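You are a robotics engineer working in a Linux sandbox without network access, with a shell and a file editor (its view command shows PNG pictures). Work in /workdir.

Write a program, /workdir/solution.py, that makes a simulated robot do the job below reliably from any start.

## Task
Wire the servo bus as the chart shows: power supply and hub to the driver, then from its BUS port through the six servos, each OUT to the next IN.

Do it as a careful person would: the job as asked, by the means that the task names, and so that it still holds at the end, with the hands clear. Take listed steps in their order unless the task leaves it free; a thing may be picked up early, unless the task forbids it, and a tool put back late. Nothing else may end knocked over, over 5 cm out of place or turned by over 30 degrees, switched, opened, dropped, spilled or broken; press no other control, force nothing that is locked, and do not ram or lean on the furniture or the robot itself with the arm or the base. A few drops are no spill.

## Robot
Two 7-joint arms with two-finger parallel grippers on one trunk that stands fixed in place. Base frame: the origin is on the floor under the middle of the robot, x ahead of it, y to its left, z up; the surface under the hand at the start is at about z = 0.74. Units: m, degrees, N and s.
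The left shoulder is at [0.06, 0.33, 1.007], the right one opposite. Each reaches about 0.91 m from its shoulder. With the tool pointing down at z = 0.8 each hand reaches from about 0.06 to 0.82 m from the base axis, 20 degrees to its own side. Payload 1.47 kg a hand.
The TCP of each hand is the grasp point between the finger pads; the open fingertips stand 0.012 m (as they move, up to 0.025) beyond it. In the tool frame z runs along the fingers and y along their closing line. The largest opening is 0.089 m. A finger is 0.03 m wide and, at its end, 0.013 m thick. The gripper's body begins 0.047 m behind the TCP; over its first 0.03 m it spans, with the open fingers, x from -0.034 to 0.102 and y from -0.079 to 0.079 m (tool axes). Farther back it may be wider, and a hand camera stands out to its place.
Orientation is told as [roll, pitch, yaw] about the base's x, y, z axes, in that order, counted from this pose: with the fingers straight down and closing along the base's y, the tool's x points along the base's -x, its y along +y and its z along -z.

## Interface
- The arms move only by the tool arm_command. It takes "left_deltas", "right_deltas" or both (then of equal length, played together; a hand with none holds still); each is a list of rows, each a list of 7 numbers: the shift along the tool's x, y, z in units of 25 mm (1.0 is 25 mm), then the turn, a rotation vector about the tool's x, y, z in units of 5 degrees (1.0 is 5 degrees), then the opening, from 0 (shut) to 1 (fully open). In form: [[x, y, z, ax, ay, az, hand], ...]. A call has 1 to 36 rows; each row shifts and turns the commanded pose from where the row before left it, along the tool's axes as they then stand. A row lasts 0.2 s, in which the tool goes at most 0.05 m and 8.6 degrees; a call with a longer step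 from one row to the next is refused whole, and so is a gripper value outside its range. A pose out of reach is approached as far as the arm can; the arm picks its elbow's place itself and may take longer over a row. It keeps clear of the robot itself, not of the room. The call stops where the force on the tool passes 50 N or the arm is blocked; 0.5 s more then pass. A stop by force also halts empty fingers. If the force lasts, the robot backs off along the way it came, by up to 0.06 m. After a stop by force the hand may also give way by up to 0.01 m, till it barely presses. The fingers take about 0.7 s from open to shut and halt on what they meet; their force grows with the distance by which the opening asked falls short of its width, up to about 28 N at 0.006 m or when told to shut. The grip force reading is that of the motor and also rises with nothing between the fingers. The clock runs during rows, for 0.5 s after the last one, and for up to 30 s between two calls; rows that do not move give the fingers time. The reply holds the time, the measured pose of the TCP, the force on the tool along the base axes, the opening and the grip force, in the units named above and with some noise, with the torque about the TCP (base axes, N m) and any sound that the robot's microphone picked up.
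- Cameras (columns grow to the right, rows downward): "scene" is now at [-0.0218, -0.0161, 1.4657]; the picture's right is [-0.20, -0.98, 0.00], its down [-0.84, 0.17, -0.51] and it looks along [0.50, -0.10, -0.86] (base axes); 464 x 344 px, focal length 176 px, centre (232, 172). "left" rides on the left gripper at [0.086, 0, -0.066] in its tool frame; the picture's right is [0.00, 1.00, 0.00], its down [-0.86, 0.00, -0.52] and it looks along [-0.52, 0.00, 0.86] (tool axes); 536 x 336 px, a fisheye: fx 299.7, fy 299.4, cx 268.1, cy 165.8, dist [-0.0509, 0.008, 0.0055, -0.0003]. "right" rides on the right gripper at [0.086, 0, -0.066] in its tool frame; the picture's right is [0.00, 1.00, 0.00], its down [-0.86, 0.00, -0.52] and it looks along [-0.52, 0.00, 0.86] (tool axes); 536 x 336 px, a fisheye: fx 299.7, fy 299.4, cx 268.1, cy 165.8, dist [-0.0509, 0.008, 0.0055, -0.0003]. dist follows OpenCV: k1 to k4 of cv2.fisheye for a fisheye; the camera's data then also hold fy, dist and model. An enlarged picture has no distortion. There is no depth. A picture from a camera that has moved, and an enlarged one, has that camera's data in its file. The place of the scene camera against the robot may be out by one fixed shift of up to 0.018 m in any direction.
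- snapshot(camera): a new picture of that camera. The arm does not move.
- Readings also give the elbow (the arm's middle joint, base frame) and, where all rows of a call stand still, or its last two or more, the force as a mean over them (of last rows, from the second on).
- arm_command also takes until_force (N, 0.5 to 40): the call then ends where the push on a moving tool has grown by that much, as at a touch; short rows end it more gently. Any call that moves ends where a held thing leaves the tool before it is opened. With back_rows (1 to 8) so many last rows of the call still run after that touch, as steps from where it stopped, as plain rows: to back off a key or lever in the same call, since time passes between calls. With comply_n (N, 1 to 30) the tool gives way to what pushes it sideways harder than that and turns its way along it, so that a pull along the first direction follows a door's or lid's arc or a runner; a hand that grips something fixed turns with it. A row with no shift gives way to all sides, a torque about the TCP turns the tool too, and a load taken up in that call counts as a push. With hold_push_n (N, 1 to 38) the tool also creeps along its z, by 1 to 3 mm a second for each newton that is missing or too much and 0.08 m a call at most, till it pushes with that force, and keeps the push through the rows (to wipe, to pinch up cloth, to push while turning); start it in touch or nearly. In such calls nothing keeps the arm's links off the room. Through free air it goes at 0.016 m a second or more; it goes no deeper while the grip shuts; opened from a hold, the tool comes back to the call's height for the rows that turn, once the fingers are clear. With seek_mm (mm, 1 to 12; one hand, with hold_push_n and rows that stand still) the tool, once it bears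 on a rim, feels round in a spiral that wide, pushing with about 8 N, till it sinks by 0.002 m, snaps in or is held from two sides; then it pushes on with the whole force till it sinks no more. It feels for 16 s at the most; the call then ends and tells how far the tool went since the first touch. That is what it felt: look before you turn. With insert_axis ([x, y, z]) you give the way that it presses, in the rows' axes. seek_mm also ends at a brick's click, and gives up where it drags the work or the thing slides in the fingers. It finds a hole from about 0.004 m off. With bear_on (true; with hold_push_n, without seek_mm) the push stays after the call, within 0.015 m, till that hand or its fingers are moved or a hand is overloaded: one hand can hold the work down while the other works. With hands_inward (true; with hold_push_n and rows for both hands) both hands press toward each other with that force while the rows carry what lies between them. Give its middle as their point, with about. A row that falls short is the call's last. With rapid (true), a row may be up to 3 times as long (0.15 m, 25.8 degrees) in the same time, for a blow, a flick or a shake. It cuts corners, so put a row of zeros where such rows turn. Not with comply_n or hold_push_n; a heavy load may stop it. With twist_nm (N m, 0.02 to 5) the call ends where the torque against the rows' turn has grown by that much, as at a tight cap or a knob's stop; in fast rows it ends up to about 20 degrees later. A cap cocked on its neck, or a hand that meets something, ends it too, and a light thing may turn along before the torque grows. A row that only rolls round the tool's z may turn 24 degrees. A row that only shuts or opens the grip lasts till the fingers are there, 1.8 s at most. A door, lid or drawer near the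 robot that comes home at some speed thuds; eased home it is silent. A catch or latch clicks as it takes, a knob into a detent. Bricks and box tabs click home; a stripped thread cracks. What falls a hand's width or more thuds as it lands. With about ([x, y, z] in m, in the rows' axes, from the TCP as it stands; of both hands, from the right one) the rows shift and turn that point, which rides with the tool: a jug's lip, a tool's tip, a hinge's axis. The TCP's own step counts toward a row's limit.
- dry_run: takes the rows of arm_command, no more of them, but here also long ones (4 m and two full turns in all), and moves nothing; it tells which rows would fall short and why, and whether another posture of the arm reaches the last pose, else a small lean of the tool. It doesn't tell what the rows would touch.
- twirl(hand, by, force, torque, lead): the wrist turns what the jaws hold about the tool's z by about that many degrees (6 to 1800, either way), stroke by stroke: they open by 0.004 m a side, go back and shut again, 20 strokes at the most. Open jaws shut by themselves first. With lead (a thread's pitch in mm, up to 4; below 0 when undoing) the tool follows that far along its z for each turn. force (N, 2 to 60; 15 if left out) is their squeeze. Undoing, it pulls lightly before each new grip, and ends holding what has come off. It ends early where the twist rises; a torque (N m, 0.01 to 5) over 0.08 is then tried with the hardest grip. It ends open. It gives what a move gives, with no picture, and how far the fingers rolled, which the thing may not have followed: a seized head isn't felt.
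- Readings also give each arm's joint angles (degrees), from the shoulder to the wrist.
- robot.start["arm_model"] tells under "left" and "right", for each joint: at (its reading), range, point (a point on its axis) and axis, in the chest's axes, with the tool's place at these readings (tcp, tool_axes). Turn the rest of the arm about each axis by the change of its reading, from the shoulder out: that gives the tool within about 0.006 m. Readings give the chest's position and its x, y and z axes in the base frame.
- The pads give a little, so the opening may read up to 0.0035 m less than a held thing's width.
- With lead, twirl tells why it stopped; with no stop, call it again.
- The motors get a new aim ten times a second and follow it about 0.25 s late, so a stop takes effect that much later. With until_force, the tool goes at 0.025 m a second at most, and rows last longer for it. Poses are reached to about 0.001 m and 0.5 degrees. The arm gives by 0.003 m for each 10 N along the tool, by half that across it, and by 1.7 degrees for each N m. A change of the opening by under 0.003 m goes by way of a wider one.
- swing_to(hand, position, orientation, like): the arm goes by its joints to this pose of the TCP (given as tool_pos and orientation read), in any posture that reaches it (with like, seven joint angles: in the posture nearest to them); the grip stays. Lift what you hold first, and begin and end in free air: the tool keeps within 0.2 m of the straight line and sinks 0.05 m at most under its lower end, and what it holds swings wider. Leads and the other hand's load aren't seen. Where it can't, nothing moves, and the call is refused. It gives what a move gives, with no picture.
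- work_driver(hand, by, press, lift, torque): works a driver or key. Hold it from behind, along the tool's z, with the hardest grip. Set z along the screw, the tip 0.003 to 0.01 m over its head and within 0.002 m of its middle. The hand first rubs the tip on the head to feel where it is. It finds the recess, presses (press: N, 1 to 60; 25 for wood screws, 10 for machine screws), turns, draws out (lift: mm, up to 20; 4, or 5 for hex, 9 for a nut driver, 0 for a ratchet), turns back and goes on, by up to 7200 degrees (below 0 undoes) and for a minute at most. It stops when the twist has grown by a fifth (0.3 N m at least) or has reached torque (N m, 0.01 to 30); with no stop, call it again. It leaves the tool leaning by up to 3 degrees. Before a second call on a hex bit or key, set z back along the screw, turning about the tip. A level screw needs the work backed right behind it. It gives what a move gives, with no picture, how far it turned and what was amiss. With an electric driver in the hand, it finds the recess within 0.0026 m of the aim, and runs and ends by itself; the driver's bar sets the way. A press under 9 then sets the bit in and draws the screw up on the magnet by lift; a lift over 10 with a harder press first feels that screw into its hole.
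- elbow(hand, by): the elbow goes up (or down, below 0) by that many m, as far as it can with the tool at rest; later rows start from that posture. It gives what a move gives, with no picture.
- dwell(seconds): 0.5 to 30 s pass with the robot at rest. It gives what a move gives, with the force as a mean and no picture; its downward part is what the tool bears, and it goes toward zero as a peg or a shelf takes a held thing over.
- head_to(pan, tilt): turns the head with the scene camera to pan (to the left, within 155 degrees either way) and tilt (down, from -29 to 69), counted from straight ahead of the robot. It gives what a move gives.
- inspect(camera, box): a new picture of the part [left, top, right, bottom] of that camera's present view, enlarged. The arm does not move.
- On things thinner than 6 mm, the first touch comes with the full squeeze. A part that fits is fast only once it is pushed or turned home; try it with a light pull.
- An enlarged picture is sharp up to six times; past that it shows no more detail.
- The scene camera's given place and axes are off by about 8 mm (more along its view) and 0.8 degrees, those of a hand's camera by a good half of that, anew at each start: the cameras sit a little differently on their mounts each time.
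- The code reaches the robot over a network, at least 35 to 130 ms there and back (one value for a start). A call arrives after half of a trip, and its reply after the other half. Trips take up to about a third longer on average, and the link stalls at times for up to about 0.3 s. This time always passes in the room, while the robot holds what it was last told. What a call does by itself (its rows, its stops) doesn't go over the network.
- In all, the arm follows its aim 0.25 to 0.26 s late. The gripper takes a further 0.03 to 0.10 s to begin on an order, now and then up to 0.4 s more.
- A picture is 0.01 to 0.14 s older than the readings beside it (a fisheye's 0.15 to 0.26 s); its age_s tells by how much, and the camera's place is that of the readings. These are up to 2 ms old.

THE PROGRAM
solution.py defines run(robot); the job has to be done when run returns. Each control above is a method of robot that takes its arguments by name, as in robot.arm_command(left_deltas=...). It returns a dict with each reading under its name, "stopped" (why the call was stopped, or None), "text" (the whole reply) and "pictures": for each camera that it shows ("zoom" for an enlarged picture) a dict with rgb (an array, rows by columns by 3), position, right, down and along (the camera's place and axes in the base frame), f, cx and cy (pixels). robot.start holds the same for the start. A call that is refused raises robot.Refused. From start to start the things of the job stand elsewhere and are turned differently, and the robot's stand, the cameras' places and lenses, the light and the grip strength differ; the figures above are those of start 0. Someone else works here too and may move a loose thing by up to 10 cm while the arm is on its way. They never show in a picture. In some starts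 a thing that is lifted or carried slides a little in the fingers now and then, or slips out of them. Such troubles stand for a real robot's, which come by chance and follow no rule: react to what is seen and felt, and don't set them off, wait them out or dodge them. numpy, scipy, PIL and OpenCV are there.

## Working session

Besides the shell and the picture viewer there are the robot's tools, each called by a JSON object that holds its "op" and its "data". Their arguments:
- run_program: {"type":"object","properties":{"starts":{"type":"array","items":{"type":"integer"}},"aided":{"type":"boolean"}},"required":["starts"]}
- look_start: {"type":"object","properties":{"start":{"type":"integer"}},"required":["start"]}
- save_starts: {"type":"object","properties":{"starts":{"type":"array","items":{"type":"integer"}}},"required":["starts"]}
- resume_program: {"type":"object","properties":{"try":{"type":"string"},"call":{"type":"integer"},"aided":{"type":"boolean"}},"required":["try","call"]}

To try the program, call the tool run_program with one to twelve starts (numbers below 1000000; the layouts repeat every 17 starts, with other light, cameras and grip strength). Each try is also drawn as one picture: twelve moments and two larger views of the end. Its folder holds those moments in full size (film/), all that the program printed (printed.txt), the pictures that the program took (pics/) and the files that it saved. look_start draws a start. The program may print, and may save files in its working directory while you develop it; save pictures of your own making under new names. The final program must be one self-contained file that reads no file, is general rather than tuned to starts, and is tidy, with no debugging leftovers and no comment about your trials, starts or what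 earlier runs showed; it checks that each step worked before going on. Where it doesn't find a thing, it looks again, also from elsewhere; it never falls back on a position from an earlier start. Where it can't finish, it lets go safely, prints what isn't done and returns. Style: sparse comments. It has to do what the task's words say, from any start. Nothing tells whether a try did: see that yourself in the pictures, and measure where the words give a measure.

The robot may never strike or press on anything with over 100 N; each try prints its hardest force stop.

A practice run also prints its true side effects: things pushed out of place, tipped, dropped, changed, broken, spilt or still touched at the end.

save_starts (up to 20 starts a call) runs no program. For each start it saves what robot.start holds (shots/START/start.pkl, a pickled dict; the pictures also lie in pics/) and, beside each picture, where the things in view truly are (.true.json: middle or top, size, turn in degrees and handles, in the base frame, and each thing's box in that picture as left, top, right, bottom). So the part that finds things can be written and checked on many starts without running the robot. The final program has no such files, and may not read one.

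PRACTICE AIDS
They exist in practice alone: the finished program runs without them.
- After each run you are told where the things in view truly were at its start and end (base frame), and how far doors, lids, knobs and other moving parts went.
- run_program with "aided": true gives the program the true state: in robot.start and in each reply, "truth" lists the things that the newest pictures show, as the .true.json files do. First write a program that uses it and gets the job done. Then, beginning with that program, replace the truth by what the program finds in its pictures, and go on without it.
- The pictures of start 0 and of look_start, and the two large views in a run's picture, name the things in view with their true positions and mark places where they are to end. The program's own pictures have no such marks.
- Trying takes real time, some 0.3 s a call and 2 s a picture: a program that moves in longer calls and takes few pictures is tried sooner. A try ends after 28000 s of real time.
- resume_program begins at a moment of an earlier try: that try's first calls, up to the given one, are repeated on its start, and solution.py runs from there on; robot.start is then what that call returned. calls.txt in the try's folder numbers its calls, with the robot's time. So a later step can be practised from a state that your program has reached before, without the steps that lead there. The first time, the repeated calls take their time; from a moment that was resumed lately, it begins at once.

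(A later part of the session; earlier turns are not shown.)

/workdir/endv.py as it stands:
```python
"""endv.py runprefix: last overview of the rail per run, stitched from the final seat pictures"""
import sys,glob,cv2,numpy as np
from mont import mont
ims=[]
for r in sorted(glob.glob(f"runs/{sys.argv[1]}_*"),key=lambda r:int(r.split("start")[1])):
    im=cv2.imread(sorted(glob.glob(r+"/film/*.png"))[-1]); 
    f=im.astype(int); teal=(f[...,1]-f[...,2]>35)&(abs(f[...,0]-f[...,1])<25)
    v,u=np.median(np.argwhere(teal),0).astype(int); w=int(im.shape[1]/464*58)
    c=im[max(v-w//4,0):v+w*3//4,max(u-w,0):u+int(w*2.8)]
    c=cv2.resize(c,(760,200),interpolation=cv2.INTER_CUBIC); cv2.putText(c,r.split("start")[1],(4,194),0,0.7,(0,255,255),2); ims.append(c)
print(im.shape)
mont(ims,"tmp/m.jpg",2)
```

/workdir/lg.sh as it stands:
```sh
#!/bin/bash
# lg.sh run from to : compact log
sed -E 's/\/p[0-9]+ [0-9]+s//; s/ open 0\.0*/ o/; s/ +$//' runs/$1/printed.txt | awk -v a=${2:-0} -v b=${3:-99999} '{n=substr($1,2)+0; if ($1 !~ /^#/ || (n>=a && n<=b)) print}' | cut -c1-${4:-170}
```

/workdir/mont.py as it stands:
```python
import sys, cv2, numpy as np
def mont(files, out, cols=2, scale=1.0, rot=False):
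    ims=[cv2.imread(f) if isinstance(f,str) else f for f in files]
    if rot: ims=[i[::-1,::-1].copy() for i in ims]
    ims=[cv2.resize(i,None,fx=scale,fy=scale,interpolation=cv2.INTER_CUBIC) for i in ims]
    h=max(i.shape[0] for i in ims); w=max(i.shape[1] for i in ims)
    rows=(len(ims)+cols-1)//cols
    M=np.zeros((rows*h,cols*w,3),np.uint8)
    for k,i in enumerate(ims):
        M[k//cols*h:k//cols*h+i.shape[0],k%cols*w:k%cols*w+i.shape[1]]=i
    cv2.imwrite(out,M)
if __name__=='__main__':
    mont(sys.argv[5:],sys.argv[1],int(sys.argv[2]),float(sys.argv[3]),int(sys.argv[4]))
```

{"op": "run_program", "data": {"starts": [170,171,173,174,176,178,179,180,183,184,186,202]}}

```text
start 170: the program ran to its end; ended at 1205 s after 560 calls; force stops 0; side effects: none; picture: runs/033_start170/film.png
truly, at the start (base frame, m): power lead middle [0.383, 0.282, 0.743]; power plug middle [0.474, 0.279, 0.746], turned -107.0 degrees; power plug middle [0.46, 0.233, 0.746], turned -107.0 degrees; usb lead middle [0.406, 0.162, 0.743]; usb plug middle [0.494, 0.185, 0.746], turned -91.0 degrees; usb plug middle [0.494, 0.137, 0.746], turned -91.0 degrees; servo lead middle [0.368, 0.125, 0.744]; servo plug middle [0.434, 0.157, 0.746], turned -83.0 degrees; servo plug middle [0.438, 0.108, 0.746], turned -83.0 degrees; servo lead middle [0.43, -0.034, 0.743]; servo plug middle [0.487, -0.025, 0.746], turned -80.0 degrees; servo plug middle [0.496, -0.072, 0.746], turned -80.0 degrees; servo lead middle [0.334, -0.085, 0.743]; servo plug middle [0.393, -0.042, 0.746], turned -73.0 degrees; servo plug middle [0.407, -0.088, 0.746], turned -73.0 degrees; servo lead middle [0.279, -0.169, 0.743]
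truly, at the end (base frame, m): power lead middle [0.434, 0.247, 0.757]; power plug middle [0.514, 0.32, 0.774], turned -90.0 degrees; power plug middle [0.514, 0.175, 0.773], turned -90.0 degrees; usb lead middle [0.431, 0.193, 0.758]; usb plug middle [0.514, 0.24, 0.774], turned -90.0 degrees; usb plug middle [0.514, 0.135, 0.774], turned -90.0 degrees; servo lead middle [0.445, 0.062, 0.766]; servo plug middle [0.513, 0.095, 0.774], turned -90.0 degrees; servo plug middle [0.512, 0.029, 0.774], turned -90.0 degrees; servo lead middle [0.452, -0.006, 0.771]; servo plug middle [0.512, 0.001, 0.774], turned -90.0 degrees; servo plug middle [0.512, -0.059, 0.774], turned -91.0 degrees; servo lead middle [0.445, -0.118, 0.765]; servo plug middle [0.512, -0.087, 0.774], turned -90.0 degrees; servo plug middle [0.512, -0.147, 0.774], turned -90.0 degrees; servo lead middle [0.444, -0.204, 0.768]

start 171: the program ran to its end; ended at 1199 s after 548 calls; force stops 0; side effects: none; picture: runs/033_start171/film.png
truly, at the start (base frame, m): power lead middle [0.488, 0.15, 0.743]; power plug middle [0.579, 0.159, 0.746], turned -99.0 degrees; power plug middle [0.571, 0.112, 0.746], turned -99.0 degrees; usb lead middle [0.562, 0.144, 0.743]; usb plug middle [0.646, 0.164, 0.746], turned -83.0 degrees; usb plug middle [0.652, 0.116, 0.746], turned -83.0 degrees; servo lead middle [0.618, 0.016, 0.743]; servo plug middle [0.681, 0.053, 0.746], turned -78.0 degrees; servo plug middle [0.691, 0.006, 0.746], turned -78.0 degrees; servo lead middle [0.623, -0.115, 0.743]; servo plug middle [0.677, -0.067, 0.746], turned -69.0 degrees; servo plug middle [0.696, -0.111, 0.746], turned -67.0 degrees; servo lead middle [0.552, -0.078, 0.743]; servo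 plug middle [0.62, -0.052, 0.746], turned -88.0 degrees; servo plug middle [0.622, -0.1, 0.746], turned -88.0 degrees; servo lead middle [0.592, -0.258, 0.743]
truly, at the end (base frame, m): power lead middle [0.633, 0.198, 0.757]; power plug middle [0.714, 0.27, 0.774], turned -89.0 degrees; power plug middle [0.713, 0.126, 0.774], turned -93.0 degrees; usb lead middle [0.631, 0.148, 0.759]; usb plug middle [0.713, 0.19, 0.774], turned -90.0 degrees; usb plug middle [0.713, 0.085, 0.774], turned -90.0 degrees; servo lead middle [0.645, 0.012, 0.767]; servo plug middle [0.712, 0.045, 0.774], turned -90.0 degrees; servo plug middle [0.713, -0.021, 0.774], turned -90.0 degrees; servo lead middle [0.644, -0.079, 0.767]; servo plug middle [0.713, -0.049, 0.774], turned -90.0 degrees; servo plug middle [0.712, -0.109, 0.774], turned -90.0 degrees; servo lead middle [0.644, -0.167, 0.768]; servo plug middle [0.712, -0.137, 0.774], turned -90.0 degrees; servo plug middle [0.712, -0.197, 0.775], turned -90.0 degrees; servo lead middle [0.644, -0.254, 0.769]

start 173: the program ran to its end; ended at 1202 s after 538 calls; force stops 0; side effects: none; picture: runs/033_start173/film.png
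truly, at the start (base frame, m): power lead middle [0.381, 0.249, 0.743]; power plug middle [0.467, 0.277, 0.746], turned -87.0 degrees; power plug middle [0.469, 0.229, 0.746], turned -87.0 degrees; usb lead middle [0.418, 0.125, 0.743]; usb plug middle [0.505, 0.152, 0.746], turned -88.0 degrees; usb plug middle [0.506, 0.105, 0.746], turned -87.0 degrees; servo lead middle [0.383, 0.083, 0.744]; servo plug middle [0.451, 0.112, 0.746], turned -86.0 degrees; servo plug middle [0.453, 0.062, 0.746], turned -85.0 degrees; servo lead middle [0.469, 0.029, 0.743]; servo plug middle [0.534, 0.061, 0.746], turned -83.0 degrees; servo plug middle [0.54, 0.013, 0.746], turned -83.0 degrees; servo lead middle [0.457, -0.159, 0.743]; servo plug middle [0.516, -0.117, 0.746], turned -73.0 degrees; servo plug middle [0.53, -0.163, 0.746], turned -73.0 degrees; servo lead middle [0.407, -0.289, 0.743]
truly, at the end (base frame, m): power lead middle [0.484, 0.147, 0.757]; power plug middle [0.564, 0.22, 0.774], turned -90.0 degrees; power plug middle [0.564, 0.075, 0.774], turned -90.0 degrees; usb lead middle [0.479, 0.087, 0.758]; usb plug middle [0.564, 0.14, 0.774], turned -90.0 degrees; usb plug middle [0.563, 0.035, 0.774], turned -90.0 degrees; servo lead middle [0.494, -0.481, 0.768]; servo plug middle [0.563, -0.451, 0.774], turned -90.0 degrees; servo plug middle [0.562, -0.511, 0.774], turned -90.0 degrees; servo lead middle [0.495, -0.04, 0.765]; servo plug middle [0.562, -0.006, 0.774], turned -88.0 degrees; servo plug middle [0.562, -0.071, 0.774], turned -90.0 degrees; servo lead middle [0.494, -0.129, 0.768]; servo plug middle [0.562, -0.099, 0.774], turned -90.0 degrees; servo plug middle [0.562, -0.159, 0.774], turned -90.0 degrees; servo lead middle [0.494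, -0.216, 0.768]

start 174: the program ran to its end; ended at 1126 s after 495 calls; force stops 0; side effects: none; picture: runs/033_start174/film.png
truly, at the start (base frame, m): power lead middle [0.602, 0.381, 0.743]; power plug middle [0.671, 0.439, 0.746], turned -65.0 degrees; power plug middle [0.692, 0.396, 0.746], turned -65.0 degrees; usb lead middle [0.514, 0.296, 0.743]; usb plug middle [0.596, 0.337, 0.746], turned -79.0 degrees; usb plug middle [0.605, 0.29, 0.746], turned -79.0 degrees; servo lead middle [0.621, 0.275, 0.743]; servo plug middle [0.681, 0.322, 0.746], turned -98.0 degrees; servo plug middle [0.675, 0.274, 0.746], turned -98.0 degrees; servo lead middle [0.568, 0.119, 0.743]; servo plug middle [0.637, 0.142, 0.746], turned -91.0 degrees; servo plug middle [0.636, 0.093, 0.746], turned -91.0 degrees; servo lead middle [0.566, 0.049, 0.743]; servo plug middle [0.638, 0.058, 0.746], turned -102.0 degrees; servo plug middle [0.628, 0.011, 0.746], turned -102.0 degrees; servo lead middle [0.585, -0.058, 0.743]
truly, at the end (base frame, m): power lead middle [0.634, 0.347, 0.759]; power plug middle [0.714, 0.42, 0.775], turned -90.0 degrees; power plug middle [0.714, 0.275, 0.774], turned -90.0 degrees; usb lead middle [0.629, 0.288, 0.759]; usb plug middle [0.714, 0.339, 0.774], turned -90.0 degrees; usb plug middle [0.714, 0.235, 0.774], turned -90.0 degrees; servo lead middle [0.657, -0.308, 0.768]; servo plug middle [0.712, -0.251, 0.774], turned -90.0 degrees; servo plug middle [0.712, -0.311, 0.774], turned -90.0 degrees; servo lead middle [0.645, 0.163, 0.767]; servo plug middle [0.713, 0.195, 0.774], turned -90.0 degrees; servo plug middle [0.712, 0.129, 0.774], turned -92.0 degrees; servo lead middle [0.644, 0.071,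 0.767]; servo plug middle [0.713, 0.101, 0.774], turned -90.0 degrees; servo plug middle [0.713, 0.041, 0.774], turned -90.0 degrees; servo lead middle [0.644, -0.017, 0.767]

start 176: the program ran to its end; ended at 1127 s after 498 calls; force stops 0; side effects: none; picture: runs/033_start176/film.png
truly, at the start (base frame, m): power lead middle [0.514, 0.336, 0.743]; power plug middle [0.604, 0.325, 0.746], turned -112.0 degrees; power plug middle [0.586, 0.28, 0.746], turned -112.0 degrees; usb lead middle [0.511, 0.149, 0.743]; usb plug middle [0.593, 0.187, 0.746], turned -81.0 degrees; usb plug middle [0.601, 0.14, 0.746], turned -81.0 degrees; servo lead middle [0.576, 0.046, 0.743]; servo plug middle [0.644, 0.074, 0.746], turned -86.0 degrees; servo plug middle [0.647, 0.026, 0.746], turned -86.0 degrees; servo lead middle [0.565, -0.04, 0.743]; servo plug middle [0.637, -0.028, 0.746], turned -100.0 degrees; servo plug middle [0.629, -0.076, 0.746], turned -100.0 degrees; servo lead middle [0.433, -0.139, 0.743]; servo plug middle [0.488, -0.091, 0.746], turned -68.0 degrees; servo plug middle [0.506, -0.136, 0.746], turned -68.0 degrees; servo lead middle [0.523, -0.239, 0.743]
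truly, at the end (base frame, m): power lead middle [0.584, 0.197, 0.759]; power plug middle [0.664, 0.27, 0.775], turned -90.0 degrees; power plug middle [0.664, 0.125, 0.774], turned -90.0 degrees; usb lead middle [0.58, 0.138, 0.758]; usb plug middle [0.664, 0.189, 0.774], turned -90.0 degrees; usb plug middle [0.664, 0.085, 0.774], turned -90.0 degrees; servo lead middle [0.595, 0.01, 0.767]; servo plug middle [0.662, 0.044, 0.774], turned -90.0 degrees; servo plug middle [0.662, -0.021, 0.774], turned -90.0 degrees; servo lead middle [0.594, -0.078, 0.767]; servo plug middle [0.662, -0.049, 0.774], turned -90.0 degrees; servo plug middle [0.662, -0.109, 0.774], turned -90.0 degrees; servo lead middle [0.594, -0.343, 0.769]; servo plug middle [0.662, -0.313, 0.774], turned -90.0 degrees; servo plug middle [0.662, -0.373, 0.775], turned -90.0 degrees; servo lead middle [0.594, -0.167, 0.768]

start 178: the program ran to its end; ended at 1014 s after 452 calls; force stops 0; side effects: none; picture: runs/033_start178/film.png
truly, at the start (base frame, m): power lead middle [0.323, 0.302, 0.743]; power plug middle [0.414, 0.309, 0.746], turned -101.0 degrees; power plug middle [0.404, 0.262, 0.746], turned -101.0 degrees; usb lead middle [0.367, 0.182, 0.743]; usb plug middle [0.451, 0.218, 0.746], turned -82.0 degrees; usb plug middle [0.457, 0.171, 0.746], turned -82.0 degrees; servo lead middle [0.332, 0.083, 0.743]; servo plug middle [0.382, 0.137, 0.746], turned -62.0 degrees; servo plug middle [0.405, 0.095, 0.746], turned -62.0 degrees; servo lead middle [0.393, 0.043, 0.743]; servo plug middle [0.459, 0.074, 0.746], turned -84.0 degrees; servo plug middle [0.464, 0.026, 0.746], turned -84.0 degrees; servo lead middle [0.292, -0.117, 0.743]; servo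 plug middle [0.348, -0.071, 0.746], turned -69.0 degrees; servo plug middle [0.365, -0.115, 0.746], turned -69.0 degrees; servo lead middle [0.334, -0.179, 0.743]
truly, at the end (base frame, m): power lead middle [0.434, 0.247, 0.757]; power plug middle [0.514, 0.32, 0.774], turned -90.0 degrees; power plug middle [0.514, 0.175, 0.774], turned -90.0 degrees; usb lead middle [0.43, 0.189, 0.759]; usb plug middle [0.514, 0.24, 0.774], turned -90.0 degrees; usb plug middle [0.513, 0.135, 0.774], turned -90.0 degrees; servo lead middle [0.444, -0.028, 0.766]; servo plug middle [0.512, 0.001, 0.774], turned -90.0 degrees; servo plug middle [0.512, -0.059, 0.774], turned -90.0 degrees; servo lead middle [0.445, 0.062, 0.765]; servo plug middle [0.513, 0.095, 0.774], turned -90.0 degrees; servo plug middle [0.512, 0.029, 0.774], turned -91.0 degrees; servo lead middle [0.444, -0.117, 0.768]; servo plug middle [0.512, -0.087, 0.774], turned -90.0 degrees; servo plug middle [0.512, -0.147, 0.774], turned -90.0 degrees; servo lead middle [0.444, -0.205, 0.767]

start 179: the program ran to its end; ended at 1406 s after 643 calls; force stops 0; side effects: none; picture: runs/033_start179/film.png
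truly, at the start (base frame, m): power lead middle [0.392, 0.307, 0.742]; power plug middle [0.464, 0.315, 0.746], turned -73.0 degrees; power plug middle [0.478, 0.269, 0.746], turned -73.0 degrees; usb lead middle [0.3, 0.285, 0.743]; usb plug middle [0.391, 0.288, 0.746], turned -104.0 degrees; usb plug middle [0.38, 0.242, 0.746], turned -104.0 degrees; servo lead middle [0.328, 0.169, 0.743]; servo plug middle [0.4, 0.175, 0.746], turned -104.0 degrees; servo plug middle [0.389, 0.129, 0.746], turned -104.0 degrees; servo lead middle [0.417, 0.099, 0.743]; servo plug middle [0.494, 0.1, 0.746], turned -125.0 degrees; servo plug middle [0.466, 0.061, 0.746], turned -125.0 degrees; servo lead middle [0.413, 0.02, 0.743]; servo plug middle [0.484, 0.005, 0.746], turned -121.0 degrees; servo plug middle [0.459, -0.036, 0.746], turned -121.0 degrees; servo lead middle [0.403, -0.155, 0.743]
truly, at the end (base frame, m): power lead middle [0.44, 0.31, 0.759]; power plug middle [0.514, 0.37, 0.774], turned -90.0 degrees; power plug middle [0.513, 0.225, 0.775], turned -90.0 degrees; usb lead middle [0.43, 0.238, 0.758]; usb plug middle [0.514, 0.29, 0.774], turned -90.0 degrees; usb plug middle [0.514, 0.185, 0.774], turned -90.0 degrees; servo lead middle [0.444, -0.331, 0.769]; servo plug middle [0.512, -0.301, 0.774], turned -90.0 degrees; servo plug middle [0.512, -0.361, 0.774], turned -90.0 degrees; servo lead middle [0.449, 0.095, 0.765]; servo plug middle [0.512, 0.145, 0.774], turned -90.0 degrees; servo plug middle [0.512, 0.079, 0.774], turned -91.0 degrees; servo lead middle [0.444, 0.022, 0.768]; servo plug middle [0.513, 0.051, 0.774], turned -90.0 degrees; servo plug middle [0.512, -0.009, 0.774], turned -91.0 degrees; servo lead middle [0.446, -0.055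, 0.77]

start 180: the program ran to its end; ended at 1147 s after 525 calls; force stops 0; side effects: none; picture: runs/033_start180/film.png
truly, at the start (base frame, m): power lead middle [0.392, 0.3, 0.743]; power plug middle [0.481, 0.282, 0.746], turned -117.0 degrees; power plug middle [0.459, 0.239, 0.746], turned -117.0 degrees; usb lead middle [0.413, -0.002, 0.743]; usb plug middle [0.496, 0.032, 0.746], turned -85.0 degrees; usb plug middle [0.505, -0.016, 0.746], turned -85.0 degrees; servo lead middle [0.344, 0.029, 0.744]; servo plug middle [0.41, 0.061, 0.746], turned -84.0 degrees; servo plug middle [0.416, 0.012, 0.746], turned -83.0 degrees; servo lead middle [0.435, -0.123, 0.743]; servo plug middle [0.506, -0.105, 0.746], turned -94.0 degrees; servo plug middle [0.502, -0.153, 0.746], turned -94.0 degrees; servo lead middle [0.376, -0.104, 0.743]; servo plug middle [0.447, -0.117, 0.746], turned -120.0 degrees; servo plug middle [0.424, -0.16, 0.746], turned -120.0 degrees; servo lead middle [0.304, -0.228, 0.743]
truly, at the end (base frame, m): power lead middle [0.434, 0.147, 0.758]; power plug middle [0.514, 0.22, 0.774], turned -90.0 degrees; power plug middle [0.514, 0.075, 0.774], turned -90.0 degrees; usb lead middle [0.429, 0.088, 0.758]; usb plug middle [0.514, 0.14, 0.774], turned -90.0 degrees; usb plug middle [0.513, 0.035, 0.774], turned -90.0 degrees; servo lead middle [0.444, -0.129, 0.769]; servo plug middle [0.512, -0.099, 0.774], turned -90.0 degrees; servo plug middle [0.512, -0.159, 0.775], turned -90.0 degrees; servo lead middle [0.445, -0.038, 0.764]; servo plug middle [0.512, -0.005, 0.774], turned -89.0 degrees; servo plug middle [0.512, -0.07, 0.774], turned -93.0 degrees; servo lead middle [0.444, -0.303,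 0.766]; servo plug middle [0.513, -0.275, 0.774], turned -90.0 degrees; servo plug middle [0.512, -0.335, 0.774], turned -92.0 degrees; servo lead middle [0.444, -0.217, 0.769]

start 183: the program ran to its end; ended at 1157 s after 518 calls; force stops 0; side effects: none; picture: runs/033_start183/film.png
truly, at the start (base frame, m): power lead middle [0.392, 0.359, 0.743]; power plug middle [0.482, 0.372, 0.746], turned -97.0 degrees; power plug middle [0.476, 0.324, 0.746], turned -97.0 degrees; usb lead middle [0.38, 0.238, 0.743]; usb plug middle [0.471, 0.231, 0.746], turned -110.0 degrees; usb plug middle [0.455, 0.186, 0.746], turned -109.0 degrees; servo lead middle [0.464, 0.088, 0.745]; servo plug middle [0.523, 0.128, 0.746], turned -72.0 degrees; servo plug middle [0.538, 0.082, 0.746], turned -72.0 degrees; servo lead middle [0.391, 0.074, 0.743]; servo plug middle [0.458, 0.103, 0.746], turned -86.0 degrees; servo plug middle [0.461, 0.055, 0.746], turned -86.0 degrees; servo lead middle [0.429, -0.065, 0.743]; servo plug middle [0.501, -0.078, 0.746], turned -120.0 degrees; servo plug middle [0.477, -0.12, 0.746], turned -120.0 degrees; servo lead middle [0.448, -0.17, 0.743]
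truly, at the end (base frame, m): power lead middle [0.484, 0.247, 0.758]; power plug middle [0.564, 0.32, 0.774], turned -90.0 degrees; power plug middle [0.564, 0.175, 0.774], turned -90.0 degrees; usb lead middle [0.48, 0.187, 0.759]; usb plug middle [0.564, 0.24, 0.774], turned -90.0 degrees; usb plug middle [0.564, 0.135, 0.774], turned -90.0 degrees; servo lead middle [0.494, 0.066, 0.771]; servo plug middle [0.563, 0.095, 0.774], turned -90.0 degrees; servo plug middle [0.562, 0.029, 0.775], turned -90.0 degrees; servo lead middle [0.494, -0.381, 0.769]; servo plug middle [0.562, -0.351, 0.774], turned -90.0 degrees; servo plug middle [0.562, -0.411, 0.775], turned -90.0 degrees; servo lead middle [0.494, -0.029, 0.768]; servo plug middle [0.562, 0.001, 0.774], turned -90.0 degrees; servo plug middle [0.562, -0.059, 0.774], turned -90.0 degrees; servo lead middle [0.494, -0.117, 0.768]

start 184: the program ran to its end; ended at 1266 s after 567 calls; force stops 0; side effects: none; picture: runs/033_start184/film.png
truly, at the start (base frame, m): power lead middle [0.538, 0.251, 0.743]; power plug middle [0.627, 0.267, 0.746], turned -95.0 degrees; power plug middle [0.623, 0.22, 0.746], turned -95.0 degrees; usb lead middle [0.573, 0.111, 0.743]; usb plug middle [0.638, 0.174, 0.746], turned -61.0 degrees; usb plug middle [0.662, 0.132, 0.746], turned -61.0 degrees; servo lead middle [0.564, 0.042, 0.743]; servo plug middle [0.628, 0.072, 0.746], turned -82.0 degrees; servo plug middle [0.635, 0.039, 0.746], turned -74.0 degrees; servo lead middle [0.605, -0.03, 0.743]; servo plug middle [0.677, -0.026, 0.746], turned -106.0 degrees; servo plug middle [0.664, -0.072, 0.746], turned -106.0 degrees; servo lead middle [0.52, -0.113, 0.743]; servo plug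 middle [0.592, -0.124, 0.746], turned -118.0 degrees; servo plug middle [0.569, -0.166, 0.746], turned -118.0 degrees; servo lead middle [0.621, -0.276, 0.743]
truly, at the end (base frame, m): power lead middle [0.634, 0.197, 0.759]; power plug middle [0.714, 0.27, 0.774], turned -90.0 degrees; power plug middle [0.714, 0.125, 0.774], turned -90.0 degrees; usb lead middle [0.63, 0.142, 0.758]; usb plug middle [0.714, 0.189, 0.774], turned -90.0 degrees; usb plug middle [0.714, 0.084, 0.774], turned -90.0 degrees; servo lead middle [0.644, -0.079, 0.768]; servo plug middle [0.712, -0.049, 0.774], turned -90.0 degrees; servo plug middle [0.712, -0.109, 0.775], turned -90.0 degrees; servo lead middle [0.644, 0.012, 0.768]; servo plug middle [0.712, 0.044, 0.774], turned -90.0 degrees; servo plug middle [0.712, -0.021, 0.774], turned -90.0 degrees; servo lead middle [0.644, -0.167, 0.767]; servo plug middle [0.712, -0.137, 0.774], turned -90.0 degrees; servo plug middle [0.712, -0.197, 0.774], turned -90.0 degrees; servo lead middle [0.646, -0.262, 0.762]

start 186: the program ran to its end; ended at 1177 s after 531 calls; force stops 0; side effects: none; picture: runs/033_start186/film.png
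truly, at the start (base frame, m): power lead middle [0.529, 0.306, 0.743]; power plug middle [0.612, 0.343, 0.746], turned -81.0 degrees; power plug middle [0.619, 0.295, 0.746], turned -81.0 degrees; usb lead middle [0.609, 0.257, 0.742]; usb plug middle [0.703, 0.256, 0.746], turned -114.0 degrees; usb plug middle [0.684, 0.213, 0.746], turned -114.0 degrees; servo lead middle [0.633, 0.154, 0.743]; servo plug middle [0.706, 0.147, 0.746], turned -114.0 degrees; servo plug middle [0.686, 0.103, 0.746], turned -114.0 degrees; servo lead middle [0.622, -0.017, 0.743]; servo plug middle [0.67, 0.035, 0.746], turned -59.0 degrees; servo plug middle [0.695, -0.006, 0.746], turned -59.0 degrees; servo lead middle [0.525, -0.048, 0.743]; servo plug middle [0.598, -0.053, 0.746], turned -113.0 degrees; servo plug middle [0.579, -0.097, 0.746], turned -113.0 degrees; servo lead middle [0.608, -0.143, 0.743]
truly, at the end (base frame, m): power lead middle [0.634, 0.247, 0.759]; power plug middle [0.713, 0.32, 0.774], turned -90.0 degrees; power plug middle [0.713, 0.175, 0.775], turned -90.0 degrees; usb lead middle [0.63, 0.183, 0.758]; usb plug middle [0.714, 0.239, 0.774], turned -90.0 degrees; usb plug middle [0.714, 0.135, 0.774], turned -90.0 degrees; servo lead middle [0.644, 0.062, 0.768]; servo plug middle [0.712, 0.094, 0.774], turned -90.0 degrees; servo plug middle [0.712, 0.029, 0.774], turned -91.0 degrees; servo lead middle [0.644, -0.025, 0.769]; servo plug middle [0.712, 0.0, 0.774], turned -90.0 degrees; servo plug middle [0.712, -0.059, 0.774], turned -90.0 degrees; servo lead middle [0.644, -0.294, 0.763]; servo plug middle [0.711, -0.264, 0.772], turned -90.0 degrees; servo plug middle [0.712, -0.323, 0.774], turned -90.0 degrees; servo lead middle [0.644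, -0.117, 0.77]

start 202: the program ran to its end; ended at 1165 s after 517 calls; force stops 0; side effects: none; picture: runs/033_start202/film.png
truly, at the start (base frame, m): power lead middle [0.339, 0.235, 0.743]; power plug middle [0.428, 0.252, 0.746], turned -95.0 degrees; power plug middle [0.424, 0.204, 0.746], turned -95.0 degrees; usb lead middle [0.465, 0.19, 0.743]; usb plug middle [0.556, 0.19, 0.746], turned -105.0 degrees; usb plug middle [0.544, 0.144, 0.746], turned -105.0 degrees; servo lead middle [0.452, 0.101, 0.743]; servo plug middle [0.523, 0.087, 0.746], turned -120.0 degrees; servo plug middle [0.499, 0.045, 0.746], turned -120.0 degrees; servo lead middle [0.484, -0.129, 0.743]; servo plug middle [0.533, -0.075, 0.746], turned -61.0 degrees; servo plug middle [0.556, -0.117, 0.746], turned -61.0 degrees; servo lead middle [0.341, -0.119, 0.743]; servo plug middle [0.411, -0.099, 0.746], turned -94.0 degrees; servo plug middle [0.408, -0.147, 0.746], turned -94.0 degrees; servo lead middle [0.419, -0.196, 0.743]
truly, at the end (base frame, m): power lead middle [0.484, 0.197, 0.758]; power plug middle [0.564, 0.27, 0.774], turned -90.0 degrees; power plug middle [0.563, 0.125, 0.774], turned -90.0 degrees; usb lead middle [0.482, 0.148, 0.758]; usb plug middle [0.564, 0.19, 0.774], turned -90.0 degrees; usb plug middle [0.564, 0.085, 0.774], turned -90.0 degrees; servo lead middle [0.494, 0.012, 0.768]; servo plug middle [0.562, 0.045, 0.774], turned -90.0 degrees; servo plug middle [0.562, -0.021, 0.774], turned -91.0 degrees; servo lead middle [0.494, -0.079, 0.769]; servo plug middle [0.561, -0.049, 0.775], turned -90.0 degrees; servo plug middle [0.562, -0.109, 0.774], turned -90.0 degrees; servo lead middle [0.494, -0.43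, 0.767]; servo plug middle [0.562, -0.401, 0.774], turned -90.0 degrees; servo plug middle [0.562, -0.461, 0.774], turned -91.0 degrees; servo lead middle [0.494, -0.167, 0.767]
```

```bash
cd /workdir; python3 endv.py 033; wc -c runs/033*/printed.txt; cat runs/033*/printed.txt | head; ls runs/033_start186 runs/033_start186/film; ls runs/033_start186/pics | tail -30 | tr '\n' ' '
```

```text
(400, 640, 3)
0 runs/033_start170/printed.txt
0 runs/033_start171/printed.txt
0 runs/033_start173/printed.txt
0 runs/033_start174/printed.txt
0 runs/033_start176/printed.txt
0 runs/033_start178/printed.txt
0 runs/033_start179/printed.txt
0 runs/033_start180/printed.txt
0 runs/033_start183/printed.txt
0 runs/033_start184/printed.txt
0 runs/033_start186/printed.txt
0 runs/033_start202/printed.txt
0 total
runs/033_start186:
calls.txt
film
film.png
pics
printed.txt
solution.py

runs/033_start186/film:
00_0s.png
01_33s.png
02_73s.png
03_120s.png
04_176s.png
05_254s.png
06_404s.png
07_566s.png
08_743s.png
09_871s.png
10_1021s.png
11_1177s.png
517_zoom.json 517_zoom.png 524_zoom.json 524_zoom.png 533_right.json 533_right.png 536_zoom.json 536_zoom.png 543_zoom.json 543_zoom.png 551_right.json 551_right.png 555_zoom.json 555_zoom.png 558_zoom.json 558_zoom.png 564_zoom.json 564_zoom.png 567_zoom.json 567_zoom.png 571_zoom.json 571_zoom.png 576_zoom.json 576_zoom.png 579_zoom.json 579_zoom.png 582_zoom.json 582_zoom.png 585_zoom.json 585_zoom.png 
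```

View /workdir/tmp/m.jpg

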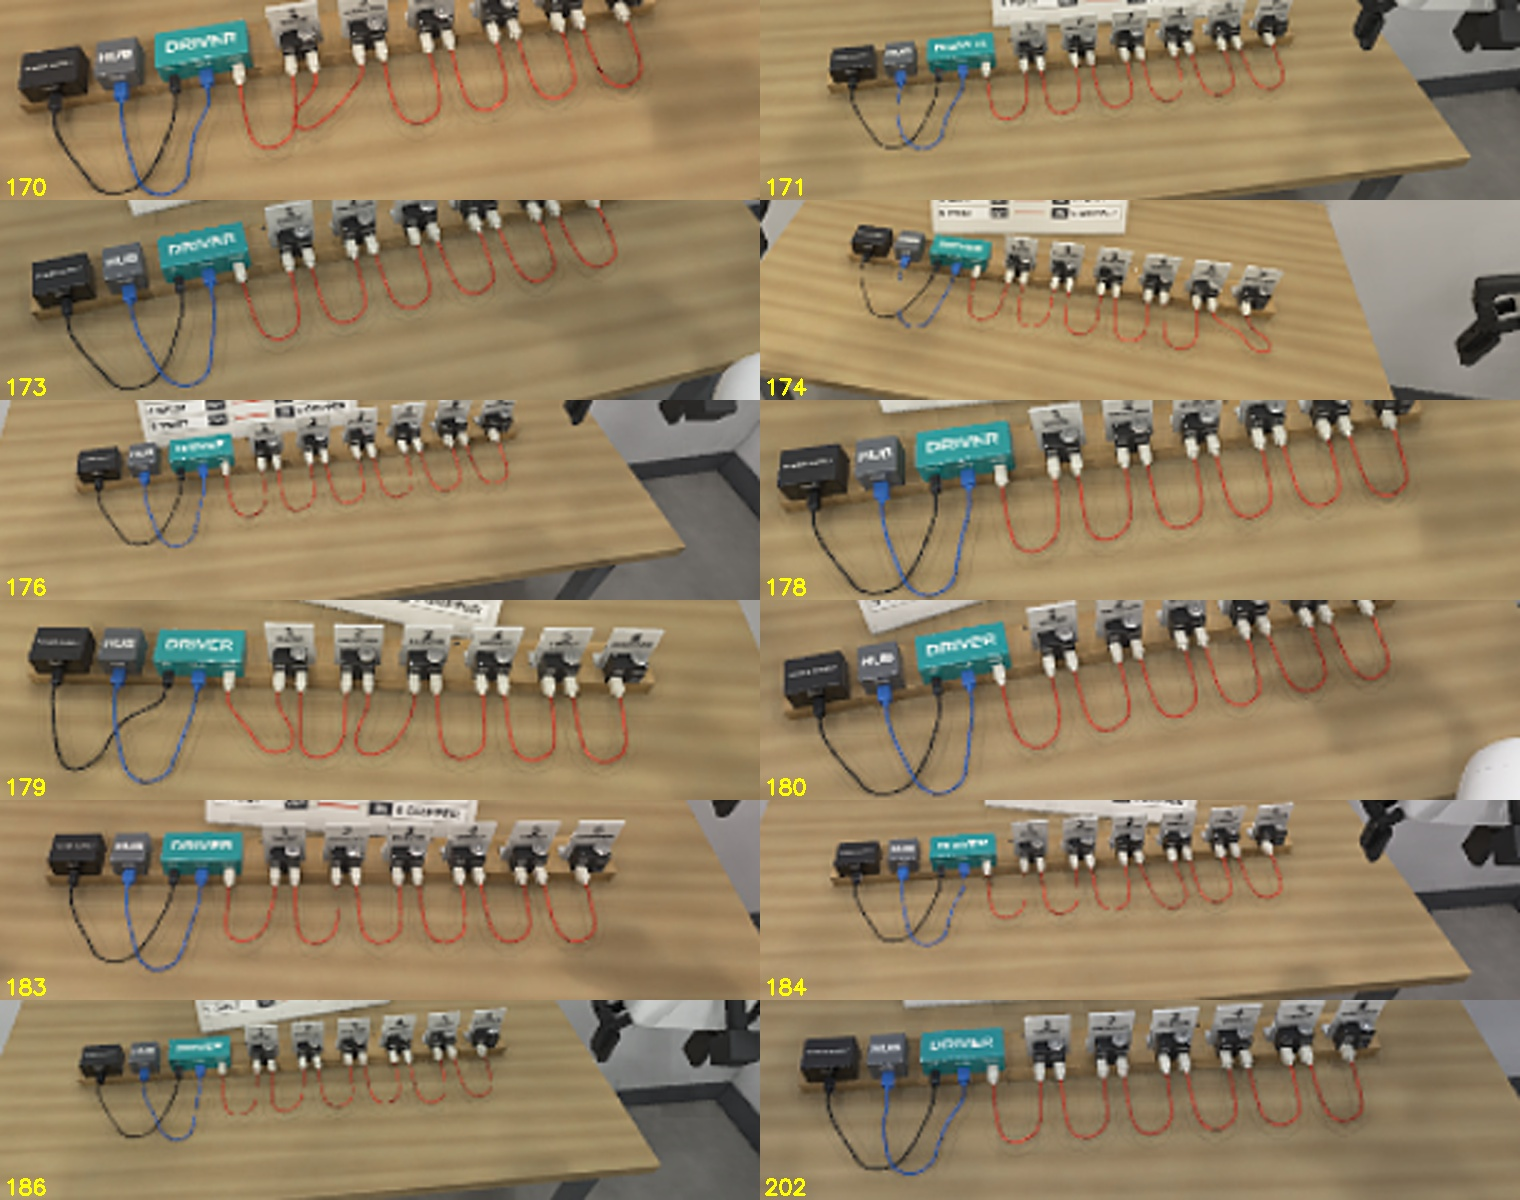

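```bash
cd /workdir && python3 mont.py tmp/m.jpg 3 1.0 1 runs/033_start186/pics/{576,579,582}_zoom.png $(ls runs/033_start202/pics/*_zoom.png | tail -6 | head -1) $(ls runs/033_start180/pics/*_zoom.png | tail -6 | head -1) $(ls runs/033_start171/pics/*_zoom.png | tail -7 | head -1)
grep -h " seat " runs/0[23]*/printed.txt | grep yaw | python3 -c "
import sys,re,numpy as np
R=[]
for l in sys.stdin:
    m=re.search(r'seat (.*?) \[(\S+) (\S+) (\S+)\] yaw (\S+) tilt (\S+) score (\S+)',l)
    if m: R.append([float(x) for x in m.groups()[1:]]+['servo' in m[1] or 'BUS' in m[1]])
R=np.array(R); R=R[R[:,5]>0.65]; print(len(R))
for k in (0,1): print('tilt',np.percentile(R[R[:,6]==k,4],[0,1,5,50,95,99,100]).round(2))
for r in R[(abs(R[:,4])>6)]: print(r.round(2))
"
```

```text
832
tilt [-1.3  -0.92 -0.41  2.56  4.58  5.31  5.72]
tilt [-6.08 -1.2  -0.03  2.13  3.59  4.16  5.01]
[ 1.71  1.9   1.16  7.89 -6.08  0.97  1.  ]
```

View /workdir/tmp/m.jpg

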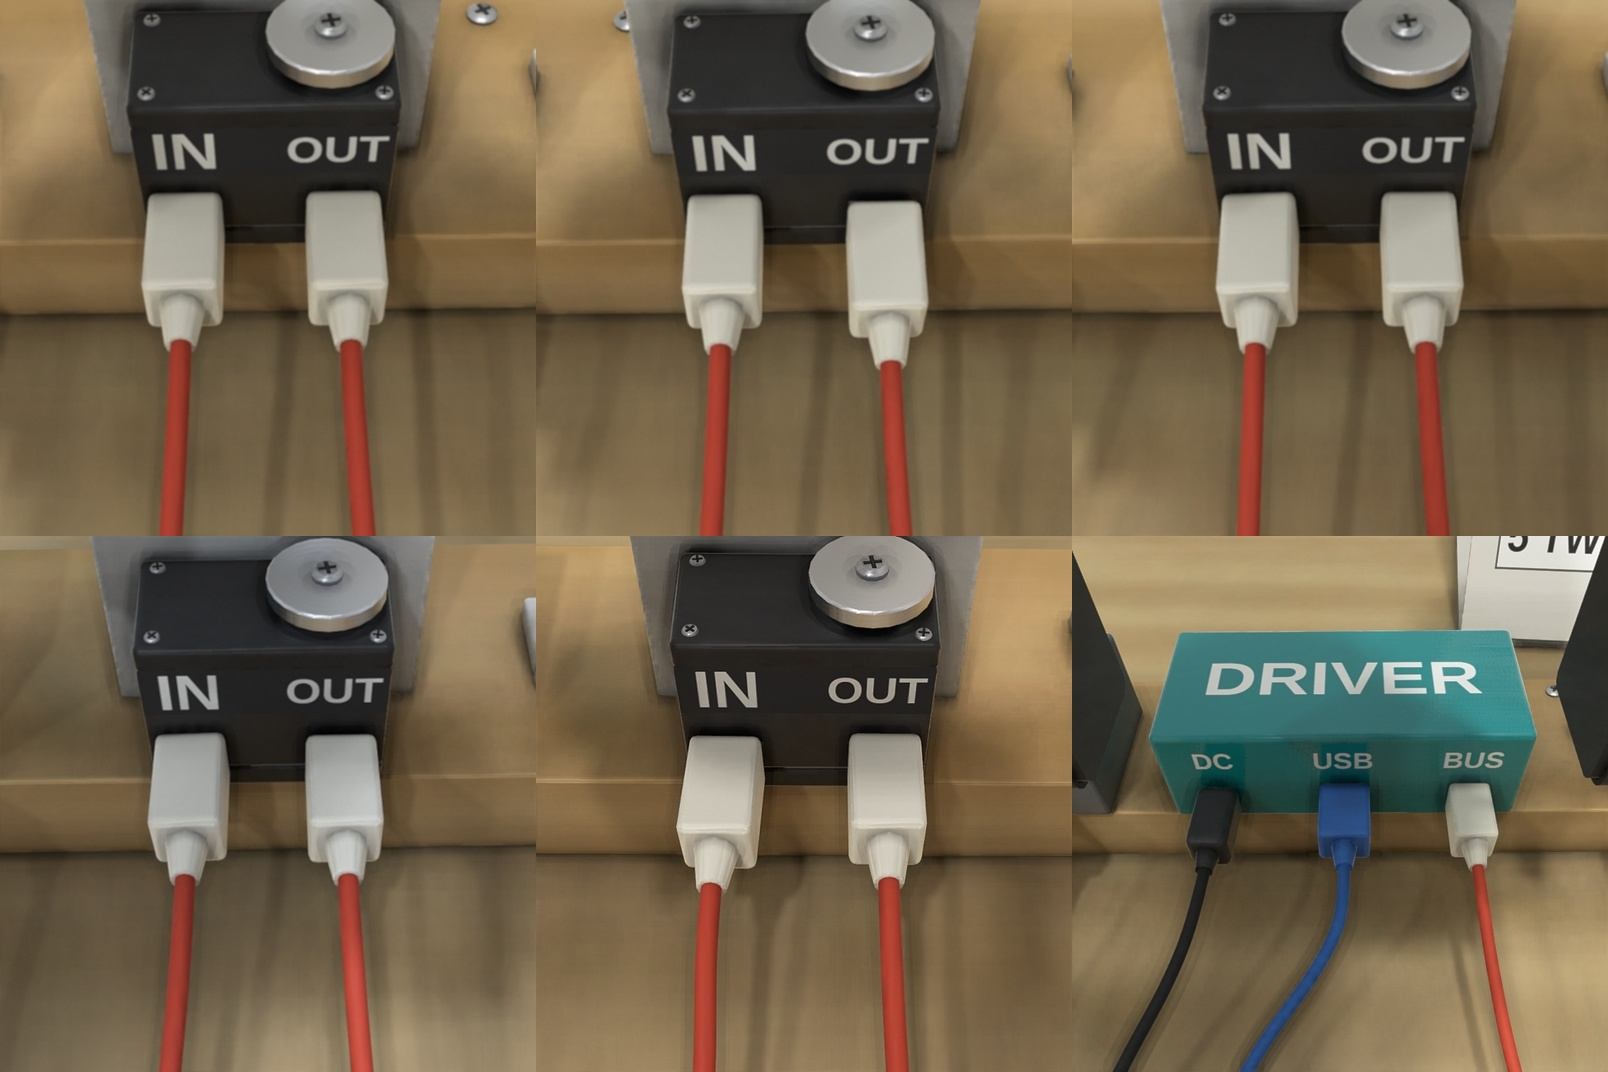

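```bash
cd /workdir && for f in $(grep -l "heard: .*pop" runs/0*/printed.txt); do echo "== $f"; grep "heard: .*pop\|=== reseat\|pulled\| seat " $f | python3 -c "
import sys,re
seen=False
for l in sys.stdin:
    l=re.sub(r'/p\d+ \d+s','',l.strip())
    if 'pop' in l: seen=True; print(l[:80]); continue
    if not seen: continue
    m=re.search(r'seat (.*?) \[(\S+) (\S+) (\S+)\] yaw (\S+) tilt (\S+) score (\S+)',l)
    if m:
        if float(m[2])>1.7 or abs(float(m[5]))>3 or float(m[6])<-2 or float(m[7])<0.66: print('   ',l[:120])
    else: print('   ',l[:70])
"; done | head -90
```

```text
== runs/006_start0/printed.txt
[162] t=163.0 left [0.5003, 0.0297, 0.7957] [-0.1, 2.6, -0.2] F [-0.5, -0.3, -0.
== runs/011_start1/printed.txt
#226 heard: pop
== runs/011_start2/printed.txt
#240 heard: pop
== runs/011_start4/printed.txt
#279 heard: pop
== runs/012_start3/printed.txt
#287 heard: pop
    #296 seat hub USB [2.607 -1.792 0] yaw 5.047 tilt -3.232 score 0.3113 rim 0.4993
    #296 === reseat hub USB
    #591 seat hub USB [2.433 0.8487 0] yaw -1.927 tilt -2.682 score 0.2474 rim 0.6895
    #750 seat driver USB [2.062 0.4584 0] yaw 7.702 tilt 2.073 score 0.8387 rim 0.1775
    #769 seat servo 6 IN [1.954 -0.08497 0] yaw -2.523 tilt -3.53 score 0.3288 rim 0.1293
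== runs/014_start10/printed.txt
#670 heard: pop
    #685 seat servo 6 IN [1.84 0.02002 -0.2777] yaw 0.05548 tilt 1.447 score 0.9496 rim 0.2047
== runs/014_start15/printed.txt
#481 heard: pop
== runs/016_start24/printed.txt
#453 heard: pop
    #481 seat servo 5 IN rim 0.7111
== runs/016_start26/printed.txt
#269 heard: pop
    #289 seat supply OUT rim 0.7932
== runs/016_start28/printed.txt
#439 heard: pop
    #470 seat servo 1 IN rim 0.7943
== runs/016_start30/printed.txt
#510 heard: pop
    #521 seat driver DC rim 0.6146
    #608 seat driver DC [1.919 0.2852 -1.17] yaw 1.708 tilt 6.106 score 0.7757 rim 0.08638
== runs/016_start34/printed.txt
#602 heard: pop
    #610 seat hub USB rim 0.6864
== runs/016_start35/printed.txt
#362 heard: pop
    #388 seat driver DC rim 0.384
    #391 seat driver DC rim 0.4362
    #394 seat driver DC rim 0.4862
    #398 seat driver DC rim 0.594
    #722 seat hub USB [1.148 -0.9117 0.003635] yaw -3.572 tilt -0.01893 score 0.8834 rim 0.2328
== runs/016_start37/printed.txt
#577 heard: pop
    #609 seat hub USB rim 0.6764
== runs/016_start38/printed.txt
#454 heard: pop
    #502 seat servo 3 IN rim 0.8454
== runs/016_start39/printed.txt
#519 heard: pop
    #551 seat servo 5 IN rim 0.8002
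== runs/016_start40/printed.txt
#405 heard: pop
    #448 seat servo 4 IN rim 0.7915
== runs/019_start25/printed.txt
#417 heard: pop
    #447 seat driver BUS rim 0.5642
== runs/019_start36/printed.txt
#475 heard: pop
    #510 seat servo 1 OUT rim 0.8044
    #514 seat servo 2 IN [1.387 -0.6054 1.099] yaw 0.1753 tilt -5.734 score 0.927 rim 0.1766
    #778 seat servo 2 IN [1.654 -0.1116 0.9111] yaw 0.679 tilt -4.751 score 0.935 rim 0.1771
== runs/027_start137/printed.txt
#192 heard: pop, thud
    #217 seat hub USB rim 0.6816
== runs/031_start149/printed.txt
#696 heard: pop
    #702 seat supply OUT [1.701 0.2101 -0.5553] yaw -0.4257 tilt 2.894 score 0.7912 rim 0.07613
    #711 seat servo 1 OUT [1.708 1.901 1.165] yaw 7.891 tilt -6.081 score 0.9652 rim 0.1481
    #711 === reseat servo 1 OUT
    #721 pulled 0.1504 stopped in row 2 (left hand): the force on the tool
    #842 seat servo 1 OUT [0.4427 0.1797 0.4913] yaw 0.06366 tilt -2.56 score 0.9244 rim 0.1696
```

```bash
cd /workdir && ./lg.sh 031_start149 690 699 200; ./lg.sh 031_start149 711 727 200 | grep -v "^#71[2-4]"; grep "heard" runs/031_start149/printed.txt | cut -c1-60 | tail -8; echo; grep "heard\|===" runs/014_start10/printed.txt | awk -F'[#/]' '$2>640' | cut -c1-100
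```

```text
#690 left at [0.4227 0.0573 1.007] [0 16.2 -0.4] off [-1.1 -3.4 -0.6] F [-0.3 0.53 0.72] o887
#691 pair hub USB 0 driver USB 0 cost 14.92 len 316 margin 15.08
#691 pair servo 1 OUT 0 servo 2 IN 0 cost 8.63 len 236 margin 21.37
#691 pair driver BUS 0 [575.1 18.53] 22 cost 5.018 len 232 margin 24.98
#691 === plug [575.1 18.53 746.5] 22 -> servo 1 IN trapped True tries 1
#692 === tow [575.1 18.53 746.5] 22 at [507.5 2.751 746.5] -27 by [-85 60]
#693 left at [0.5013 0.0085 0.816] [0.1 0.2 -26.9] off [-0 2.6 0.5] F [0.25 -0.36 -0.33] o154
#694 left at [0.5008 0.006 0.7685] [0 0.1 -26.9] off [-0.5 0.1 5] F [0.8 0.1 1.8] o154 stopped in row 15 (left hand): the force on the tool changed by as much as was asked; the commanded pose now lies
#695 left grip 0 -> 2 28.4 F [1.79 1.13 1.01]
#696 heard: pop
#696 left at [0.4978 0.0085 0.769] [0.1 0 -26.7] off [81.5 -57.4 0.5] F [-0.2 0.5 0.4] o2 stopped in row 4 (left hand): the force on the tool changed by as much as was asked; the commanded pose now li
#697 left at [0.5025 0.0053 0.7684] [0.1 -0.1 -27.1] off [-7.3 5.6 1.2] F [-0.6 -0.4 0.4] o2 stopped in row 3 (left hand): the force on the tool changed by as much as was asked; the commanded pose now
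#698 left grip 14 -> 13.9 0 F [0.42 0.28 1.01]
#699 left at [0.503 0.0058 0.85] [0.1 -0.1 -27.2] off [0.5 0.5 -0.5] F [0.27 -0.15 0.28] o139

#711 seat servo 1 OUT [1.708 1.901 1.165] yaw 7.891 tilt -6.081 score 0.9652 rim 0.1481
#711 === reseat servo 1 OUT
#715 left at [0.5497 -0.0038 0.8108] [-0.1 0.2 7.8] off [-1.9 -0.1 0.1] F [0.5 0.9 0.2] o179
#716 left at [0.5511 -0.004 0.7969] [-0.1 0.1 7.8] off [-0.5 -0.3 0.2] F [0.08 0.13 0.08] o179
#717 left grip 0 -> 13 27.9 F [-0.68 1.76 0.38]
#718 left at [0.5513 0.0006 0.7969] [0.5 0.4 0] off [0.2 1.1 -1.3] F [0.04 3.38 -1.66] o13
#719 left at [0.553 0.0001 0.7973] [0.5 0.8 -0.1] off [-12 0.6 -0.9] F [-0.8 3.8 0.1] o13 stopped in row 7 (left hand): the force on the tool changed by as much as was asked; the commanded pose now li
#719 pushed [6.599 0.7294 -1.192] of 7
#720 sought [6.997 1.126 -1.455] None
#721 left at [0.5563 -0.0001 0.8002] [0 7.7 1.4] off [5.9 -0.2 0.1] F [-0.4 2.1 -0.6] o127 stopped in row 2 (left hand): the force on the tool changed by as much as was asked; the commanded pose now l
#721 pulled 0.1504 stopped in row 2 (left hand): the force on the tool changed by as much as was asked; the commanded pose now lies on the row's line, as far along as the tool got
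#722 left grip 16.7 -> 17 0.2 F [-0.14 0.33 -0.12]
#723 left at [0.5538 0.0003 0.7999] [0 7.7 1.4] off [0.5 0.3 -0.3] F [0.1 0.5 0] o17
#724 left at [0.5533 -0.0006 0.8505] [0 7.7 1.4] off [-0.1 -0.7 0] F [0.48 -0.07 -0.2] o17
#726 left at [0.5343 0.0006 0.8459] [-0.1 0 0] off [0.6 1.1 0.4] F [-0.06 0.01 -0.17] o888
#727 seat servo 1 OUT [-1.718 0.6871 0.2069] yaw 0.6535 tilt -1.078 score 0.957 rim 0.1791

#392/p67 2197s heard: snap
#410/p70 2280s heard: snap
#434/p75 2387s heard: snap
#452/p78 2452s heard: snap
#557/p96 2810s heard: snap
#578/p99 2877s heard: snap
#696/p116 3207s heard: pop
#824/p137 3618s heard: snap

#650/p101 1647s === reseat servo 4 OUT
#659/p102 1658s === reseat servo 4 OUT
#670/p102 1680s heard: pop
#673/p103 1689s heard: snap
```

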